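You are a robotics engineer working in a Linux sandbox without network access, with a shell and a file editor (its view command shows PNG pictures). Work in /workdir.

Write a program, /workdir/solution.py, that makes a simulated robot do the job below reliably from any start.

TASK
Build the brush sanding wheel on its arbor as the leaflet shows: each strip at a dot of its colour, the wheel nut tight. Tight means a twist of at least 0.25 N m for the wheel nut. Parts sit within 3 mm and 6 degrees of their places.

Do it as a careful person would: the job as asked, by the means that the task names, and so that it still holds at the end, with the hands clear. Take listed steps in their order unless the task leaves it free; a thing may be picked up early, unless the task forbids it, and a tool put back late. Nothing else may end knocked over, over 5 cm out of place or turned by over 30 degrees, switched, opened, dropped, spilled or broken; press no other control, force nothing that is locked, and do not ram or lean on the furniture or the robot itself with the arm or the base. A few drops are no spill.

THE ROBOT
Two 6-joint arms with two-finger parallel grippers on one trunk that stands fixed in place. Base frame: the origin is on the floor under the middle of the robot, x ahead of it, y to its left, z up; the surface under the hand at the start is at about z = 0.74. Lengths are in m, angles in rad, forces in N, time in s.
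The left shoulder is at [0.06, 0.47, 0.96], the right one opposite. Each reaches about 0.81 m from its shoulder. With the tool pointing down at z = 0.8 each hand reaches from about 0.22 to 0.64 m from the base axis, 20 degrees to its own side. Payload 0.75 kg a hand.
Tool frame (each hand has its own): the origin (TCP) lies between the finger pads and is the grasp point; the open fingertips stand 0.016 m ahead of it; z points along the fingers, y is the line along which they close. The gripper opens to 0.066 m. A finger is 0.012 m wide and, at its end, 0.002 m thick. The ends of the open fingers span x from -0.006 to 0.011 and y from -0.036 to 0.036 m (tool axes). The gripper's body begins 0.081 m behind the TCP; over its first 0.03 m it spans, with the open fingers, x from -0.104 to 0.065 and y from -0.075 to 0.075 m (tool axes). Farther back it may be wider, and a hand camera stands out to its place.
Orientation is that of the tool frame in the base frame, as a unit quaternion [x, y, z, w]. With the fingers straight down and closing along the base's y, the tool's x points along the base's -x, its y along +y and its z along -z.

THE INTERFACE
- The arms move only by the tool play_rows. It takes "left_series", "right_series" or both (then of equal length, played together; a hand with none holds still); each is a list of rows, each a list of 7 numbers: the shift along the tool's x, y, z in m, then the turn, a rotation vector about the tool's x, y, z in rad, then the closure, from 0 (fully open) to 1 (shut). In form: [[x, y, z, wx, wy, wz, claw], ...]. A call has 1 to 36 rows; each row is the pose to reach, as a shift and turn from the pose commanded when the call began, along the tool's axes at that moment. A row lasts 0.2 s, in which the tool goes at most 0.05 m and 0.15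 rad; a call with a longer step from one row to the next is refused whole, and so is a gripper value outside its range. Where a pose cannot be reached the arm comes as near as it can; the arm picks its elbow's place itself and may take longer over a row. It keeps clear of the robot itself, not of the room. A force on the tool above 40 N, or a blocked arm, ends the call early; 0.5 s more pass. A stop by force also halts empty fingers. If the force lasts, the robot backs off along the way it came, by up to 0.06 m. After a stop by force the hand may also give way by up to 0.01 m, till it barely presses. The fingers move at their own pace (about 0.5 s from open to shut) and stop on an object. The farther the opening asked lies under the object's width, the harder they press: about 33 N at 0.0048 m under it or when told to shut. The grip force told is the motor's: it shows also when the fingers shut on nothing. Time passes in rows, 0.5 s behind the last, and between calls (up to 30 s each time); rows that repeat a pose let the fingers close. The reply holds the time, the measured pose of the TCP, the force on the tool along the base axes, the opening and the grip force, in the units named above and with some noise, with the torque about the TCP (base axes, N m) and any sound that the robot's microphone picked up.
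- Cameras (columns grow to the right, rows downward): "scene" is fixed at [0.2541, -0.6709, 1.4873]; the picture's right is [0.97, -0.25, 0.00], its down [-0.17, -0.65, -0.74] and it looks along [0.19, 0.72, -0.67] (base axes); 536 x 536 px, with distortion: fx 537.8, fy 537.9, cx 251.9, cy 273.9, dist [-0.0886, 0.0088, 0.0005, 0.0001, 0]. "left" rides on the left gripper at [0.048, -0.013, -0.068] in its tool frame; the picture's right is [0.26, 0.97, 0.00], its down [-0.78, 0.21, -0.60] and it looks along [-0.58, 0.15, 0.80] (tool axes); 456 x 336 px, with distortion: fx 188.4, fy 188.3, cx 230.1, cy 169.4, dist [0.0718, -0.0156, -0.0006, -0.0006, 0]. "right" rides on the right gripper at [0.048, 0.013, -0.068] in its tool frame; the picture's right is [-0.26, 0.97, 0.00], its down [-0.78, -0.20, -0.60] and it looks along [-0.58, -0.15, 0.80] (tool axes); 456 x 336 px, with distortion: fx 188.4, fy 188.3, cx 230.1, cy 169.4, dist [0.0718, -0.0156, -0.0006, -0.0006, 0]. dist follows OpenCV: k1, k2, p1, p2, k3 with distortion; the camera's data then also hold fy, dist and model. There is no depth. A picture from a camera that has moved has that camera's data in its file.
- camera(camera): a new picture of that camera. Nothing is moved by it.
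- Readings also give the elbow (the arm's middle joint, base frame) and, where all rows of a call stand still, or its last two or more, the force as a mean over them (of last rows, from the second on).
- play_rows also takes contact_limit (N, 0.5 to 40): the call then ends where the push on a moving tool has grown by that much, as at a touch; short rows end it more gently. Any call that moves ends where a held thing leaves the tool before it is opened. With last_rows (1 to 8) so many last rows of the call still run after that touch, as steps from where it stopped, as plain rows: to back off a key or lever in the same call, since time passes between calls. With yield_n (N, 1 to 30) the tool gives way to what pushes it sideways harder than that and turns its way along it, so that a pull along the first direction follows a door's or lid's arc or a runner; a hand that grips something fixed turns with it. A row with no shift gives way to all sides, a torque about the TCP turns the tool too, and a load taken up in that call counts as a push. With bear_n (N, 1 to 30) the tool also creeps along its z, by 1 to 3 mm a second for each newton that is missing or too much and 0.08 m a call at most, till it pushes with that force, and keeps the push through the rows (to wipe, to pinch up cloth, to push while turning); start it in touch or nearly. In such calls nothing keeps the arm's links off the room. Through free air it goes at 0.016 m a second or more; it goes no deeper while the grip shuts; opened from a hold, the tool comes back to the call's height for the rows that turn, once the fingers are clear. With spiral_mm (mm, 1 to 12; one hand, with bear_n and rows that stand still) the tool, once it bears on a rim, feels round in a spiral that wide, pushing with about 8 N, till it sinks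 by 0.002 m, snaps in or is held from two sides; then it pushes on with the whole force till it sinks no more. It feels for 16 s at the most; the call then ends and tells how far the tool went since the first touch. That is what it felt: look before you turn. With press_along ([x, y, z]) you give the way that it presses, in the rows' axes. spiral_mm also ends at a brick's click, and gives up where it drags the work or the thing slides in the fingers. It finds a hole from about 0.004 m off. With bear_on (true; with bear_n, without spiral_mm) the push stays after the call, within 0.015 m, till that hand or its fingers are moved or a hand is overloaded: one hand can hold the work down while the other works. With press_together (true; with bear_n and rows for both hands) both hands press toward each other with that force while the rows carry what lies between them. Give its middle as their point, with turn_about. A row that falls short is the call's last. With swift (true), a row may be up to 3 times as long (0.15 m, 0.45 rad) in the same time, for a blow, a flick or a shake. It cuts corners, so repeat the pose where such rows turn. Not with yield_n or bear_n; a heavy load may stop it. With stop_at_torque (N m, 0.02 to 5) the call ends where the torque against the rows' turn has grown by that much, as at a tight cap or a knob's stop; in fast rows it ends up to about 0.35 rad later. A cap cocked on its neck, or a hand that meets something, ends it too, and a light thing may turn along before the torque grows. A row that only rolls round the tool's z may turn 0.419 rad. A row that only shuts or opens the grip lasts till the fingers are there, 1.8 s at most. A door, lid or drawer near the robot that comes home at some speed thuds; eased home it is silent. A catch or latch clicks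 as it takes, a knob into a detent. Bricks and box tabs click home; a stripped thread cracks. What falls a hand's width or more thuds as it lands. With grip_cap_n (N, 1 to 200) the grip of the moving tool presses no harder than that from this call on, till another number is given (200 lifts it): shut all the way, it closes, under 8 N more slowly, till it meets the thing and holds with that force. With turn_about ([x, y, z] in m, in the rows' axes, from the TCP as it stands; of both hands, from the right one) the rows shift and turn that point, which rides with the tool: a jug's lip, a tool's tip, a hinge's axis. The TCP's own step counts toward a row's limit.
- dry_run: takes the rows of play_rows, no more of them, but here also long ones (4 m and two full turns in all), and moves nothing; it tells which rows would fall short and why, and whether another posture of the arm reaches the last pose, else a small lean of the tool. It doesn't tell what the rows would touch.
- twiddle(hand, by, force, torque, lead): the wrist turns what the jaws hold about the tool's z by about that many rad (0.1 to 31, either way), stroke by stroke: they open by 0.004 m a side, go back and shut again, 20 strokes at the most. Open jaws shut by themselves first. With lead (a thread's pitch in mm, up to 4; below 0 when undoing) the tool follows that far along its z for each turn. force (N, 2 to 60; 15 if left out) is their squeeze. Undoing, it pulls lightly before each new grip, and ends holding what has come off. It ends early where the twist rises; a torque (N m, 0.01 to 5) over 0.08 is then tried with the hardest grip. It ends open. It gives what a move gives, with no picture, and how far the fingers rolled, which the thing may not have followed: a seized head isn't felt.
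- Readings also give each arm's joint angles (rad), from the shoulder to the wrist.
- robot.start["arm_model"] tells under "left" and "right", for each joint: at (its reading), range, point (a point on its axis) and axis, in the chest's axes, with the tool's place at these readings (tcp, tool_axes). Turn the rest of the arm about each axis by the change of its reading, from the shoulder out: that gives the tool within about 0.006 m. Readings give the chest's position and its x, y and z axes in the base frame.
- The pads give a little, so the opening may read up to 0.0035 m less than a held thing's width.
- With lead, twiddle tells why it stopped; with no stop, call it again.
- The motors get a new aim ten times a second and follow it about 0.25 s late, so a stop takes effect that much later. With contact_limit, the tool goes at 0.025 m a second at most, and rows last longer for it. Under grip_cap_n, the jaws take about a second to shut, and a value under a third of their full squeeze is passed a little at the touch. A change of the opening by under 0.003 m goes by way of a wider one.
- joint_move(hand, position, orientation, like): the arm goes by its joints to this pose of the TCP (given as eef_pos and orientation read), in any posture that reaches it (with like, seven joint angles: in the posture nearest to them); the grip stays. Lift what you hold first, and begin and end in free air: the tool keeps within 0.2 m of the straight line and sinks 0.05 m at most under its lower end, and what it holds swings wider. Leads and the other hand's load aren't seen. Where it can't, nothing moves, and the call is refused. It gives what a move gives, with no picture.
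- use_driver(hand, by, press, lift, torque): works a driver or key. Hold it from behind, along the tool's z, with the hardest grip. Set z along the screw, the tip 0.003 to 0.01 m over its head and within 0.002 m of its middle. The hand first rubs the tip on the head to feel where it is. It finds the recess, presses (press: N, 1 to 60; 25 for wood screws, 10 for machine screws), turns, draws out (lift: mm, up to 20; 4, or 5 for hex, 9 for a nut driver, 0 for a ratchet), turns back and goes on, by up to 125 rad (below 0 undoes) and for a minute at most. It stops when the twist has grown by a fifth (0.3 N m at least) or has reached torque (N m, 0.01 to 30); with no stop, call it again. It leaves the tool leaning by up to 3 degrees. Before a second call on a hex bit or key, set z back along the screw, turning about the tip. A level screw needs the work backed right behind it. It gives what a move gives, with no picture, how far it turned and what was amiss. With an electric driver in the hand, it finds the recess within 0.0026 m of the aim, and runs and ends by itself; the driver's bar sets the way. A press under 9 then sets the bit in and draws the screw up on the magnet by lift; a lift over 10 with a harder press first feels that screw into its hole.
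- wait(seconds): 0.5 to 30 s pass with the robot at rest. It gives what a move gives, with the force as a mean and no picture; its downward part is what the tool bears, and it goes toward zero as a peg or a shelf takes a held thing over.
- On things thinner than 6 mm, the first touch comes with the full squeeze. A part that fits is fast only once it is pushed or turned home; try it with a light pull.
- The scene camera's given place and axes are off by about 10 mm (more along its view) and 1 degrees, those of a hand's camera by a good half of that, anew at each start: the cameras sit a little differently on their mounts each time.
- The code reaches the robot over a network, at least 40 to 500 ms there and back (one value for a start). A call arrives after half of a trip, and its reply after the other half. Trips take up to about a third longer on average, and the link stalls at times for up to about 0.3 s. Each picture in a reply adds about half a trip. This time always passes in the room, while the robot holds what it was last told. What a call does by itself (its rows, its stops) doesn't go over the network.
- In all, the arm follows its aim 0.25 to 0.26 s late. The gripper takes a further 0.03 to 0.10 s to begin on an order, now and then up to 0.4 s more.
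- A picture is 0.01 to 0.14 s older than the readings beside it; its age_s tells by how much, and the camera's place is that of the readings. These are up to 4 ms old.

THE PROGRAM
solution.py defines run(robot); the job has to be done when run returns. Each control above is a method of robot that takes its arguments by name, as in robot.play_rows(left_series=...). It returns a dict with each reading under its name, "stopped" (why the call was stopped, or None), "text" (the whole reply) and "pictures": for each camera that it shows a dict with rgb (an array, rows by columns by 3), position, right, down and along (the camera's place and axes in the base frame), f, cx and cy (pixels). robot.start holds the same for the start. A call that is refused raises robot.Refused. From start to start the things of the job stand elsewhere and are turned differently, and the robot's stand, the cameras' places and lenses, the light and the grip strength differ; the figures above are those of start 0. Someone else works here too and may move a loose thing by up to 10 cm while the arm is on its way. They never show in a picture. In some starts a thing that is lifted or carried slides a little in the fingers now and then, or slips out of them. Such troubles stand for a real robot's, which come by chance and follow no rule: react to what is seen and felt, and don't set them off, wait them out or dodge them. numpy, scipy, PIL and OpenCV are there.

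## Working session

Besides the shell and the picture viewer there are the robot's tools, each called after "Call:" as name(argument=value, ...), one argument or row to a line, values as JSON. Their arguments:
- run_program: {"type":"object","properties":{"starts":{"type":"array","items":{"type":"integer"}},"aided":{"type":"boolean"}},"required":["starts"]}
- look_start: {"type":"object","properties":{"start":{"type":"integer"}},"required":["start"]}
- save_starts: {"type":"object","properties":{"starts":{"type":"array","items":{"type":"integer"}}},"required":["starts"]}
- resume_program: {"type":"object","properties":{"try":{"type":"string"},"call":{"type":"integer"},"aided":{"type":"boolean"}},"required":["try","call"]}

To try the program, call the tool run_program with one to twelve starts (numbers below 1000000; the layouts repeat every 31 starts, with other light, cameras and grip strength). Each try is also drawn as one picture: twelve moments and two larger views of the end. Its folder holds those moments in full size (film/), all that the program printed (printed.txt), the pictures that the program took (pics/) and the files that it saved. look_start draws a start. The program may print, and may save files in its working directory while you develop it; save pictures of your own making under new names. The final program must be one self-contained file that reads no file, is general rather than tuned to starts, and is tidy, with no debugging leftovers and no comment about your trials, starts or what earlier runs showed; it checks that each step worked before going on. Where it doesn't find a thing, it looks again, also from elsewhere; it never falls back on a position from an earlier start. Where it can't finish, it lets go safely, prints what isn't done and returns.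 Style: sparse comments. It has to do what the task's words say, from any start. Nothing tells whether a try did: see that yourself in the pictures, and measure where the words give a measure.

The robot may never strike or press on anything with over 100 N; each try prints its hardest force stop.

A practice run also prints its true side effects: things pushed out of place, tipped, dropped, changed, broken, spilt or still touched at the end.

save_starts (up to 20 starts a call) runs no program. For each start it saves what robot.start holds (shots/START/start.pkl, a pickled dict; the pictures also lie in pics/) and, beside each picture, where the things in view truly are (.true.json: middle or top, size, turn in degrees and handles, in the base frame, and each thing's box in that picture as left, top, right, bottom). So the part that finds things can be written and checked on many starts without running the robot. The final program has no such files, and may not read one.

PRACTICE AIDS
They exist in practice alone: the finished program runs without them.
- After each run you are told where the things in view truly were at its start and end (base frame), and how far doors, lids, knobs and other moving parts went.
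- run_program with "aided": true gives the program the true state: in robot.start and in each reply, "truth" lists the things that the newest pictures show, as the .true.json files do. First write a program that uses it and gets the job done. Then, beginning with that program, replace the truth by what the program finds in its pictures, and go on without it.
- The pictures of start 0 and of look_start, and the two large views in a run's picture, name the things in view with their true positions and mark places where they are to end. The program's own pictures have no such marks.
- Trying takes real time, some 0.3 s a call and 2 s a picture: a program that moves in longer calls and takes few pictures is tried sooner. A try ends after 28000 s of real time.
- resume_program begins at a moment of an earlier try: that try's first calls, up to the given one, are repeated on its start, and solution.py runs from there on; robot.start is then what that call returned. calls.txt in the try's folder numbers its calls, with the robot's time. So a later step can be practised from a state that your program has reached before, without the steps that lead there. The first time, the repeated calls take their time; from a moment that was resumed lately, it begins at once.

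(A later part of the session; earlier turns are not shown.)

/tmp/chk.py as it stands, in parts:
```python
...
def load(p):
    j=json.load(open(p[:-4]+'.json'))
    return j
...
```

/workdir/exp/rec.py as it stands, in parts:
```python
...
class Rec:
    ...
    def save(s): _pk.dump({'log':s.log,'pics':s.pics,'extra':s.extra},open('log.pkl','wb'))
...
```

View /tmp/chk046_0.png

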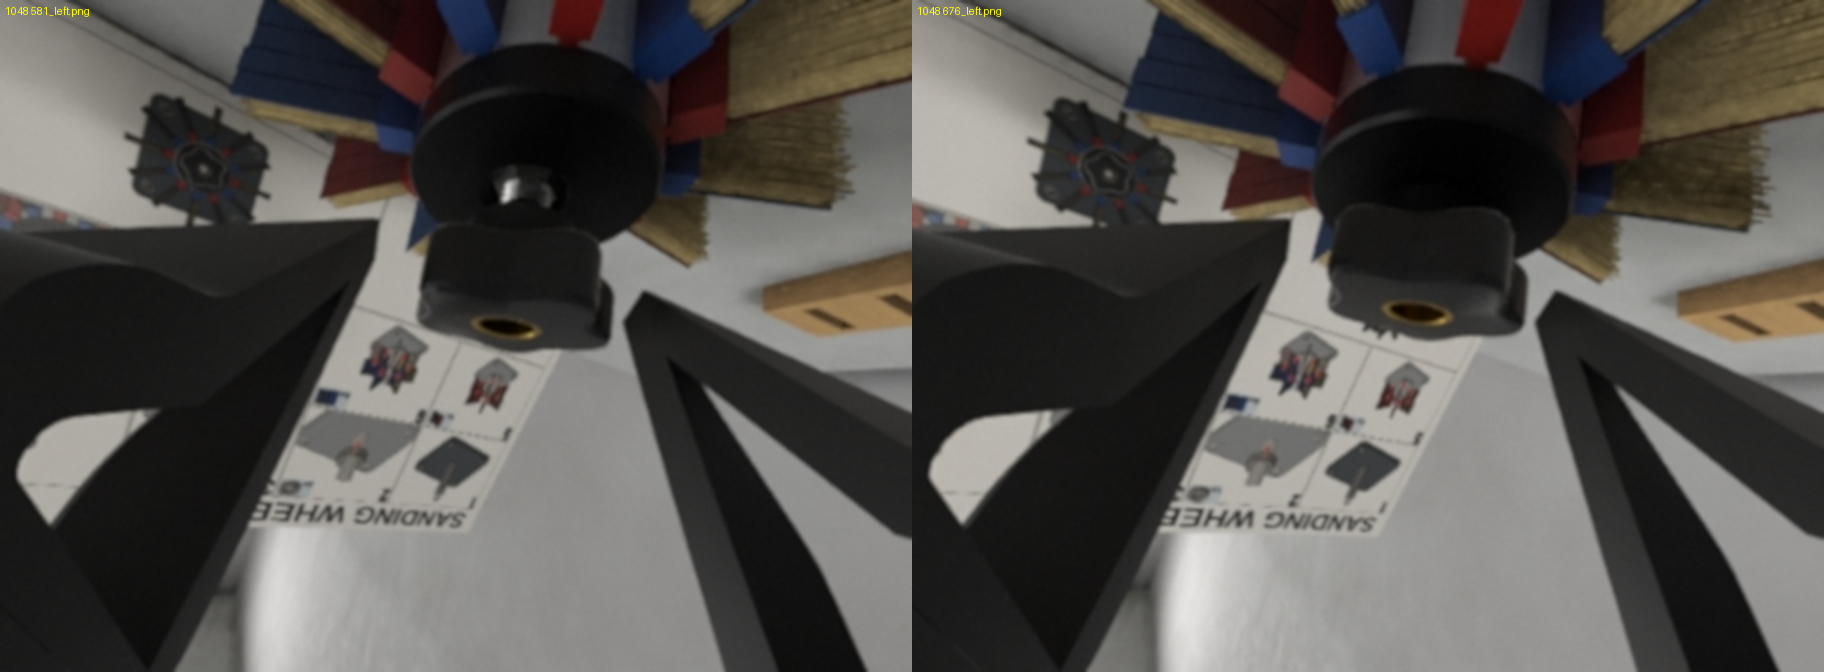

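View /tmp/chk046_1.png

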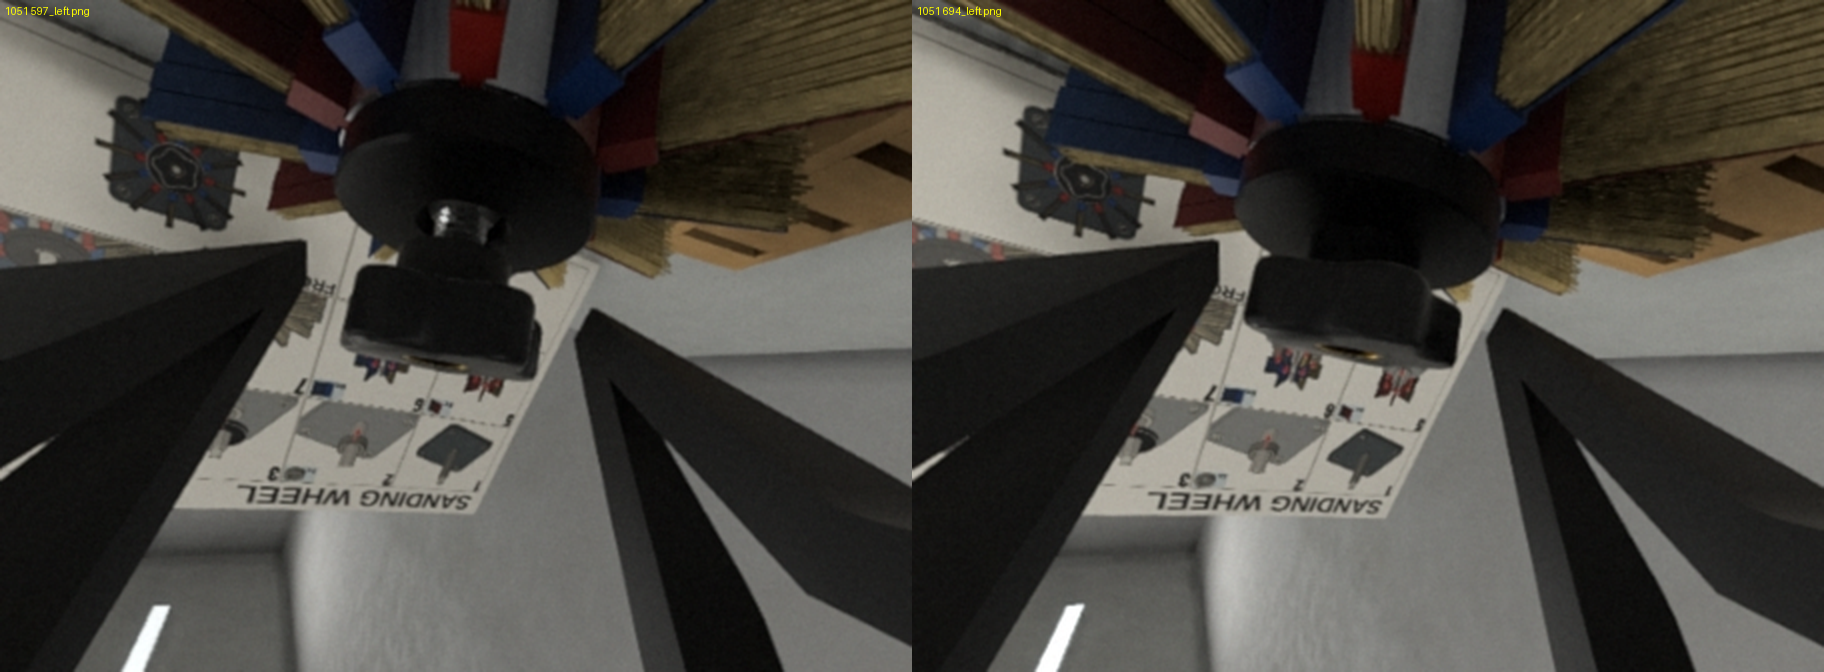

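View /tmp/chk046_2.png

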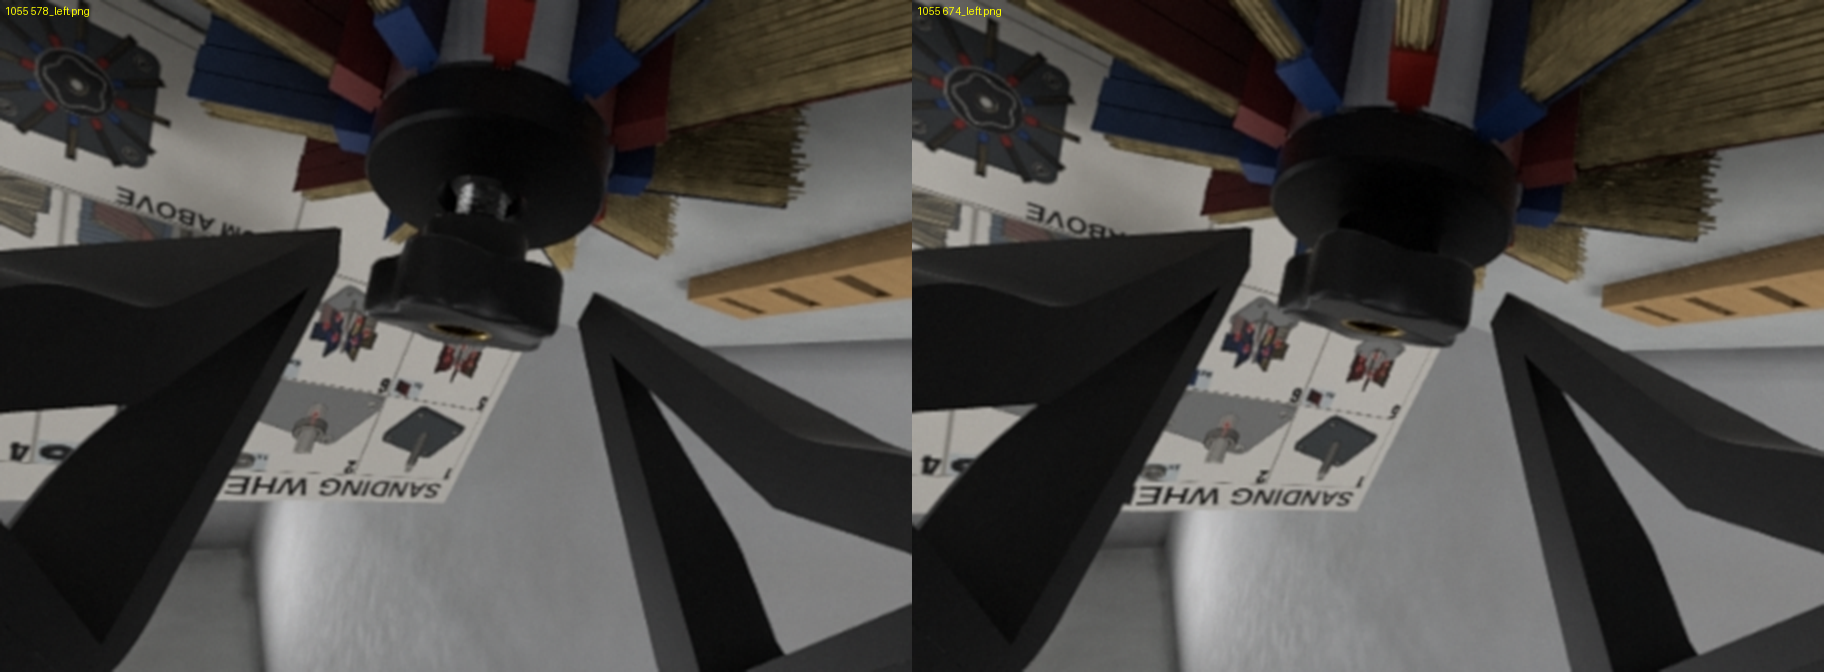

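View /tmp/chk046_3.png

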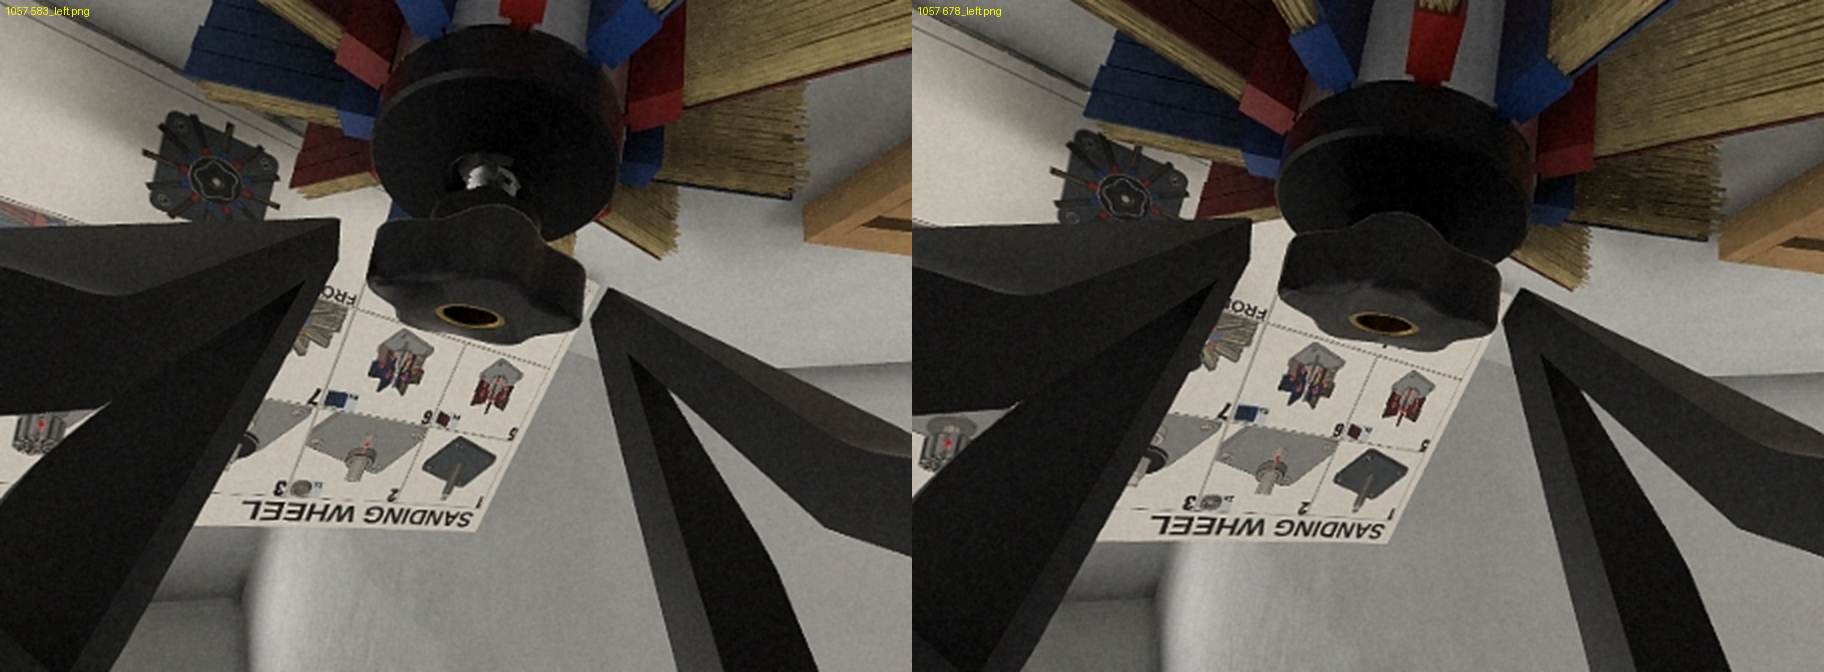

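View /tmp/chk046_4.png

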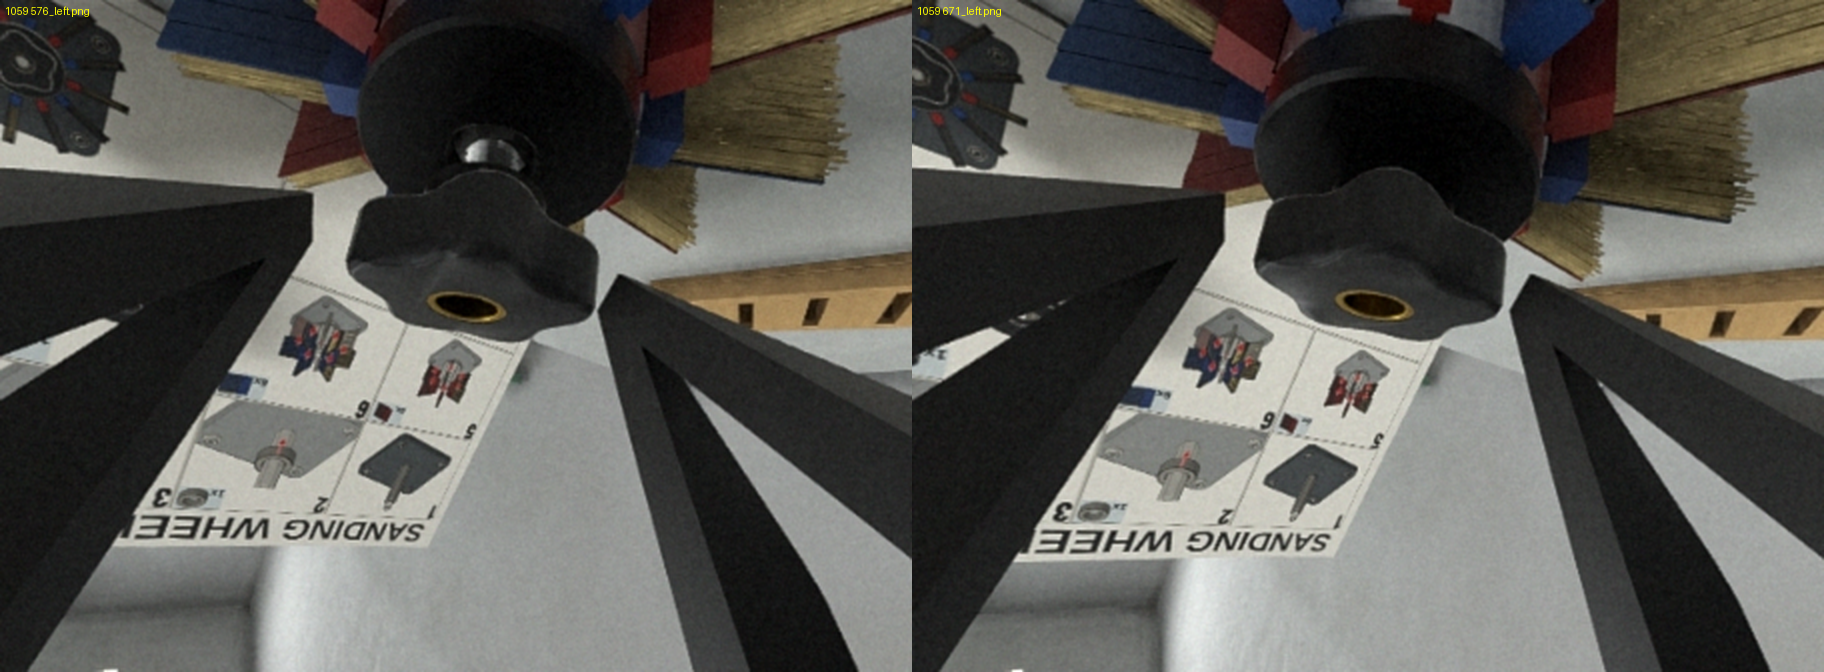

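```bash
cd /workdir && cat > /tmp/chk2.py <<'EOF'
import json,glob,sys,os
import numpy as np
from PIL import Image, ImageDraw
for s in [1048,1055,1057,1059]:
    P=sorted(glob.glob(f'runs/046_start{s}/pics/*.png'))
    Q=P[-52:-22]
    W=Image.new('RGB',(6*304,5*224))
    for k,p in enumerate(Q):
        im=Image.open(p).convert('RGB').resize((304,224),Image.LANCZOS)
        ImageDraw.Draw(im).text((5,5),f'{os.path.basename(p)}',fill=(255,255,0))
        W.paste(im,((k%6)*304,(k//6)*224))
    W.save(f'/tmp/sheet046_{s}.png')
EOF
python3 /tmp/chk2.py
```

```text
(no output)
```

View /tmp/sheet046_1048.png

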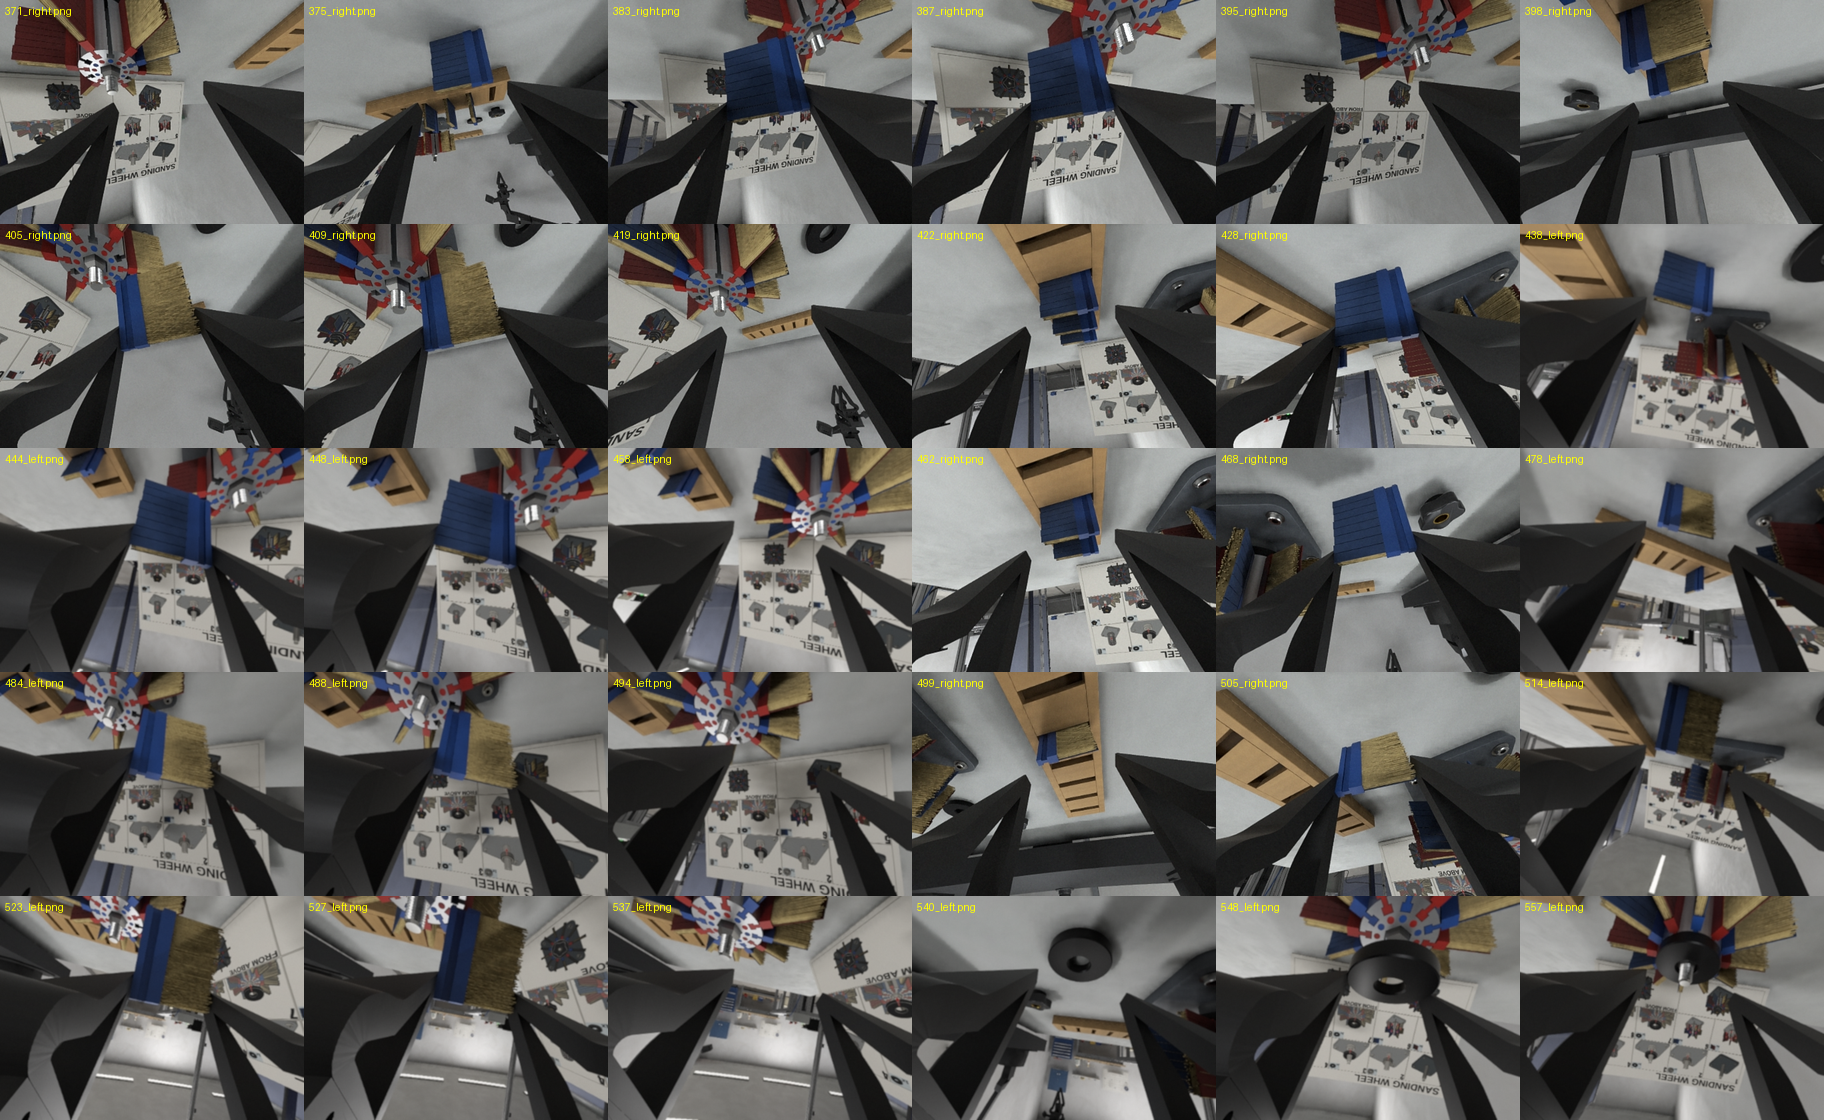

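```bash
cd /workdir && cat > /tmp/chk3.py <<'EOF'
import json,glob,sys,os
import numpy as np
from PIL import Image, ImageDraw
def proj(p,X):
    j=json.load(open(p[:-4]+'.json'))
    d=np.array(X)-np.array(j['position'])
    z=d@np.array(j['along'])
    if z<=0.01: return None
    return j['cx']+j['f']*(d@np.array(j['right']))/z, j['cy']+j['f']*(d@np.array(j['down']))/z, z
for g,ss in enumerate([[1048,1055],[1057,1059]]):
    W=Image.new('RGB',(1800,1000))
    for r,s in enumerate(ss):
        P=sorted(glob.glob(f'runs/046_start{s}/pics/*.png'))
        for c,p in enumerate([P[-26],P[-24],P[-23]]):
            q=proj(p,[0.525,0.032,0.84])
            x=int(np.clip(q[0] if q else 228,120,336)); 
            im=Image.open(p).convert('RGB').crop((x-120,0,x+120,200)).resize((600,500),Image.LANCZOS)
            ImageDraw.Draw(im).text((5,485),f'{s} {os.path.basename(p)}',fill=(255,255,0))
            W.paste(im,(c*600,r*500))
    W.save(f'/tmp/top046_{g}.png')
EOF
python3 /tmp/chk3.py
```

```text
(no output)
```

View /tmp/top046_0.png

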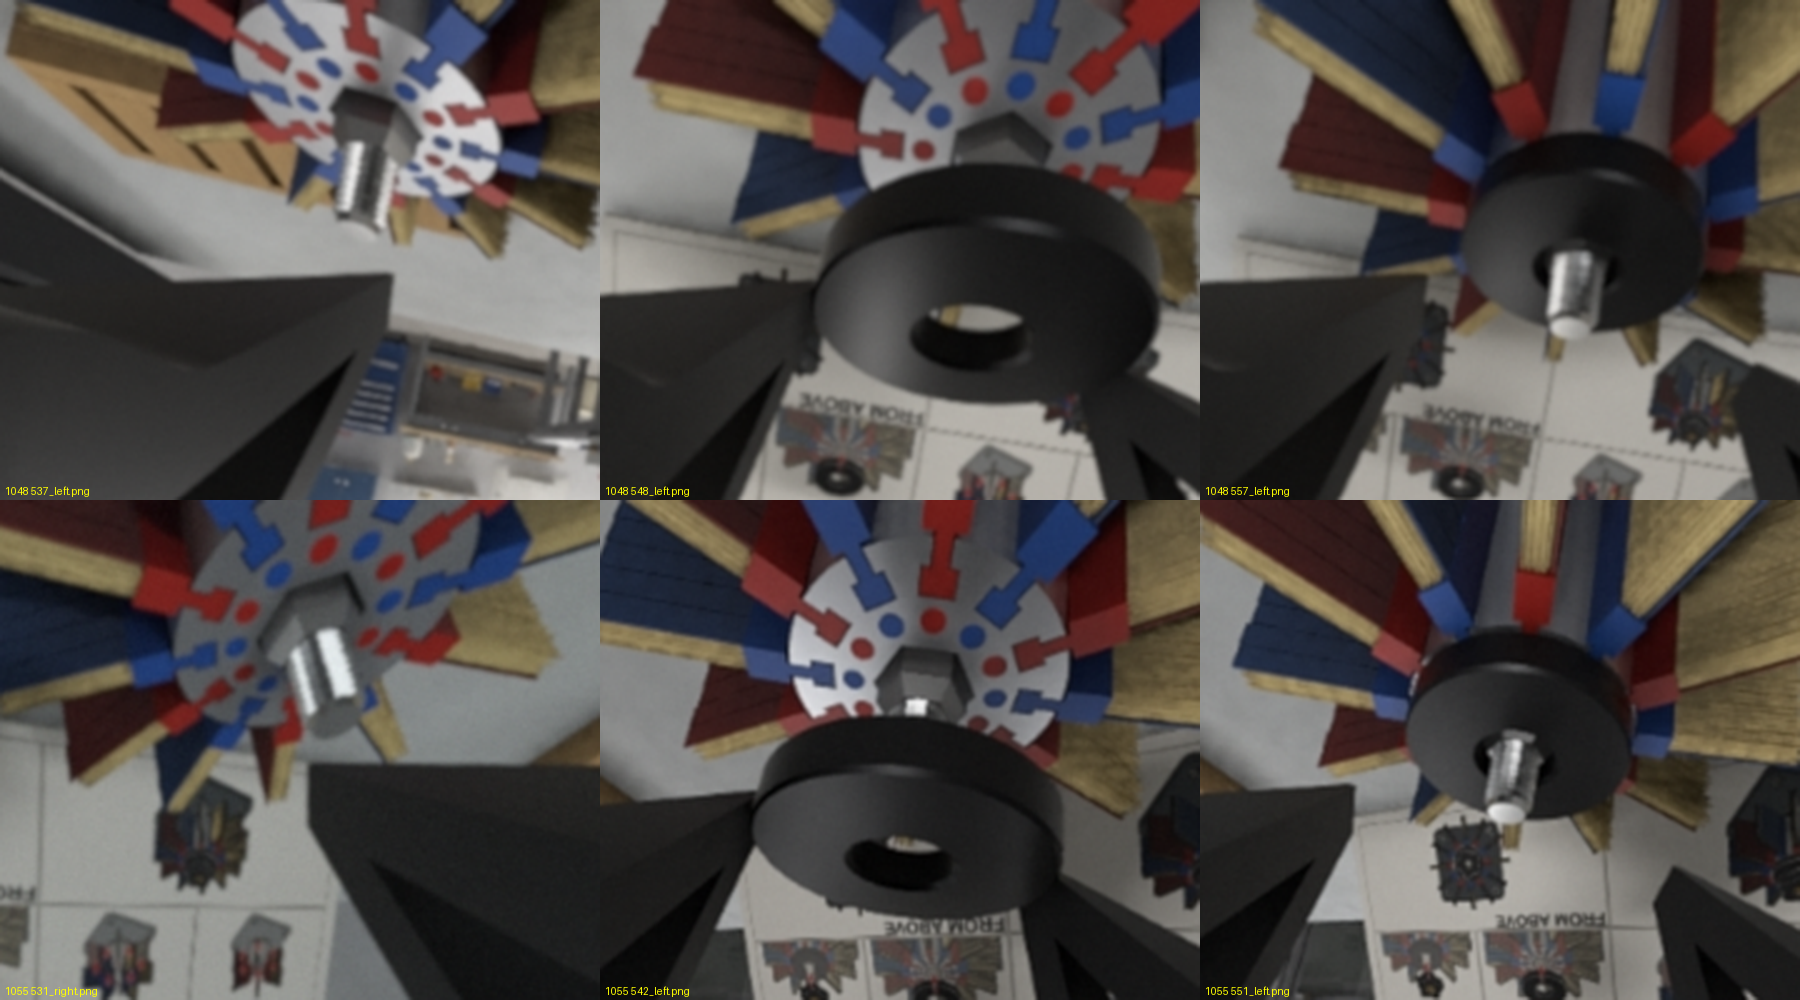

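View /tmp/top046_1.png

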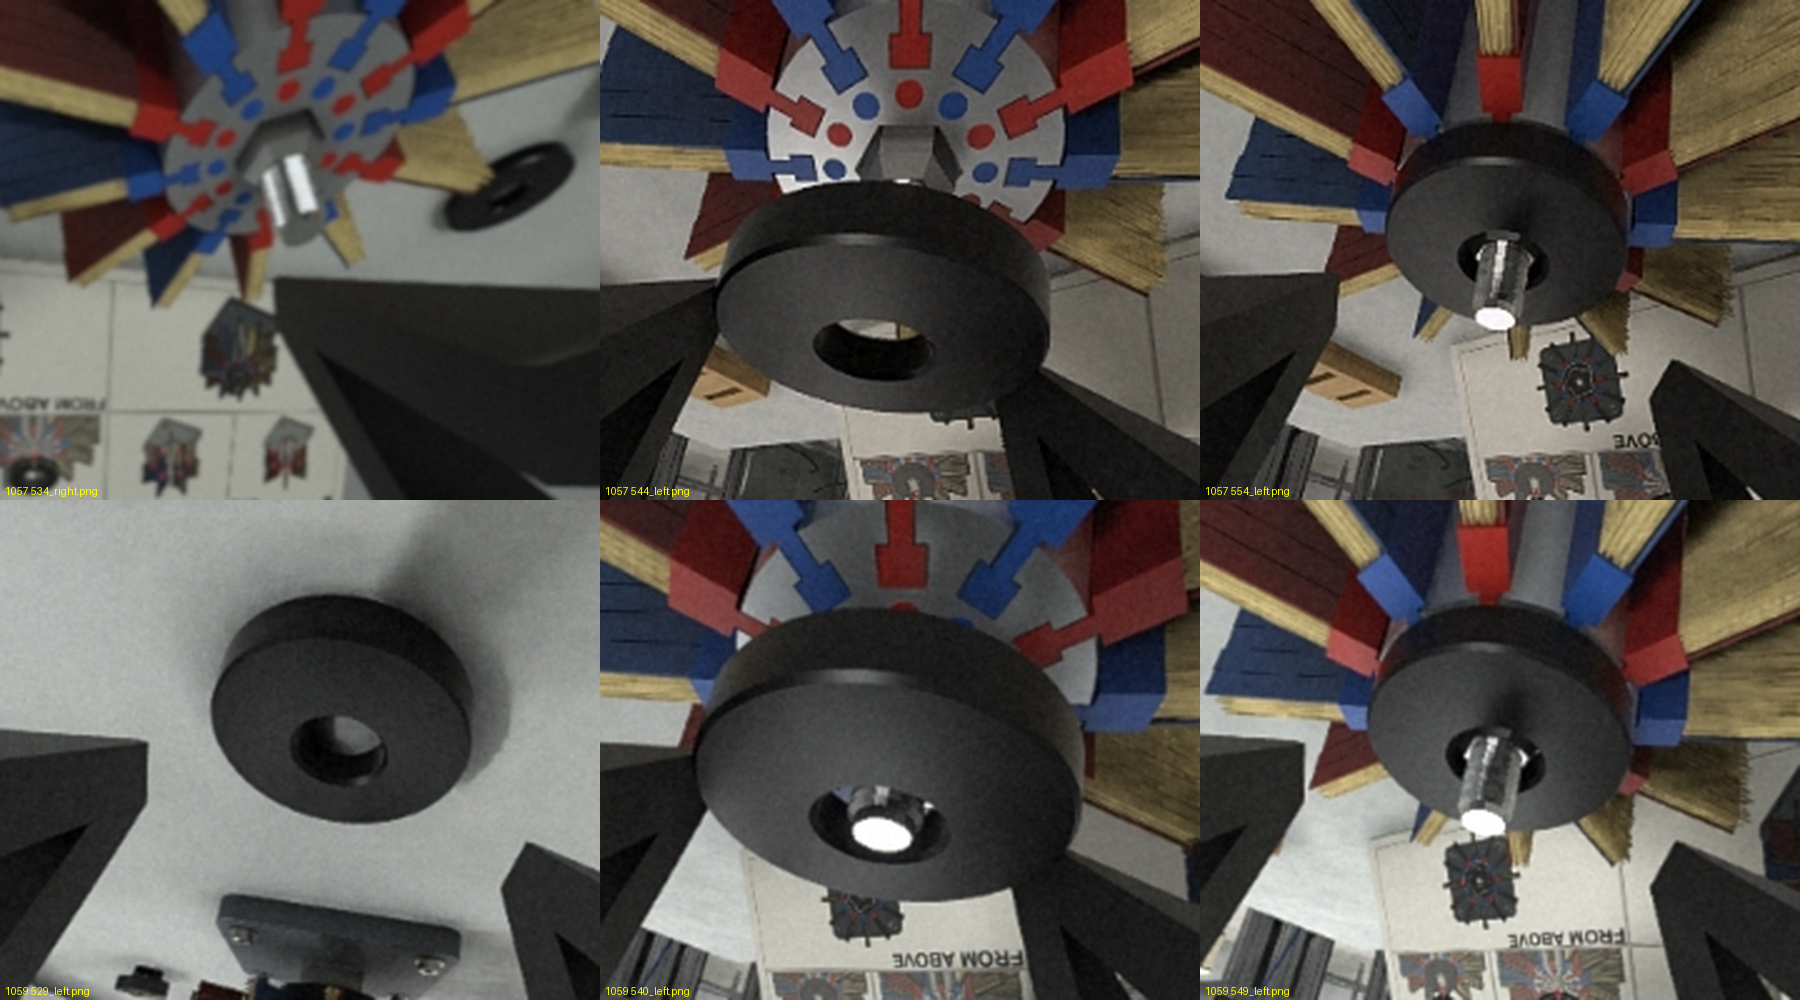

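```bash
cd /workdir && python3 - <<'EOF'
import glob
from PIL import Image
P=sorted(glob.glob('runs/046_start1059/pics/*.png'))
print(P[-27])
Image.open(P[-27]).convert('RGB').crop((0,0,456,220)).resize((1368,660),Image.LANCZOS).save('/tmp/top046_1059.png')
EOF
cmp solution.py solution_046.py && echo unchanged; grep -nE "open\(|np\.load|pickle|imwrite|\.save\(|truth" solution.py | head; grep -n "#" solution.py | wc -l; grep -n "#" solution.py | head -40
```

```text
runs/046_start1059/pics/526_left.png
unchanged
12
31:# ---------------------------------------------------------------- frames
124:# ---------------------------------------------------------------- pictures and edge fitting
348:# ---------------------------------------------------------------- shapes
460:# ---------------------------------------------------------------- kinds of parts
653:# ---------------------------------------------------------------- arms
906:# ---------------------------------------------------------------- finding things
1253:# ---------------------------------------------------------------- moving among things
1415:# ---------------------------------------------------------------- finding and handling loose things
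1728:# ---------------------------------------------------------------- the job
1788:    # ---- collar, flanges and hub
1835:    # ---- strips
1946:    # ---- the nut
```

View /tmp/top046_1059.png

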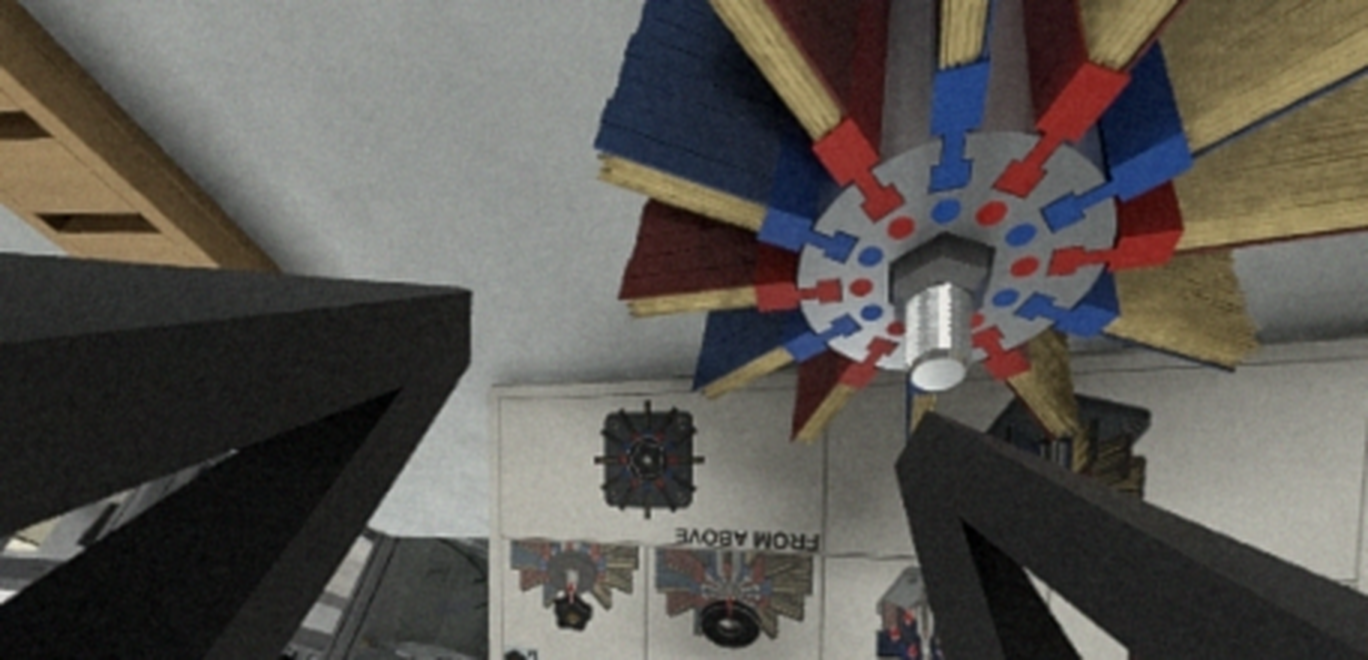

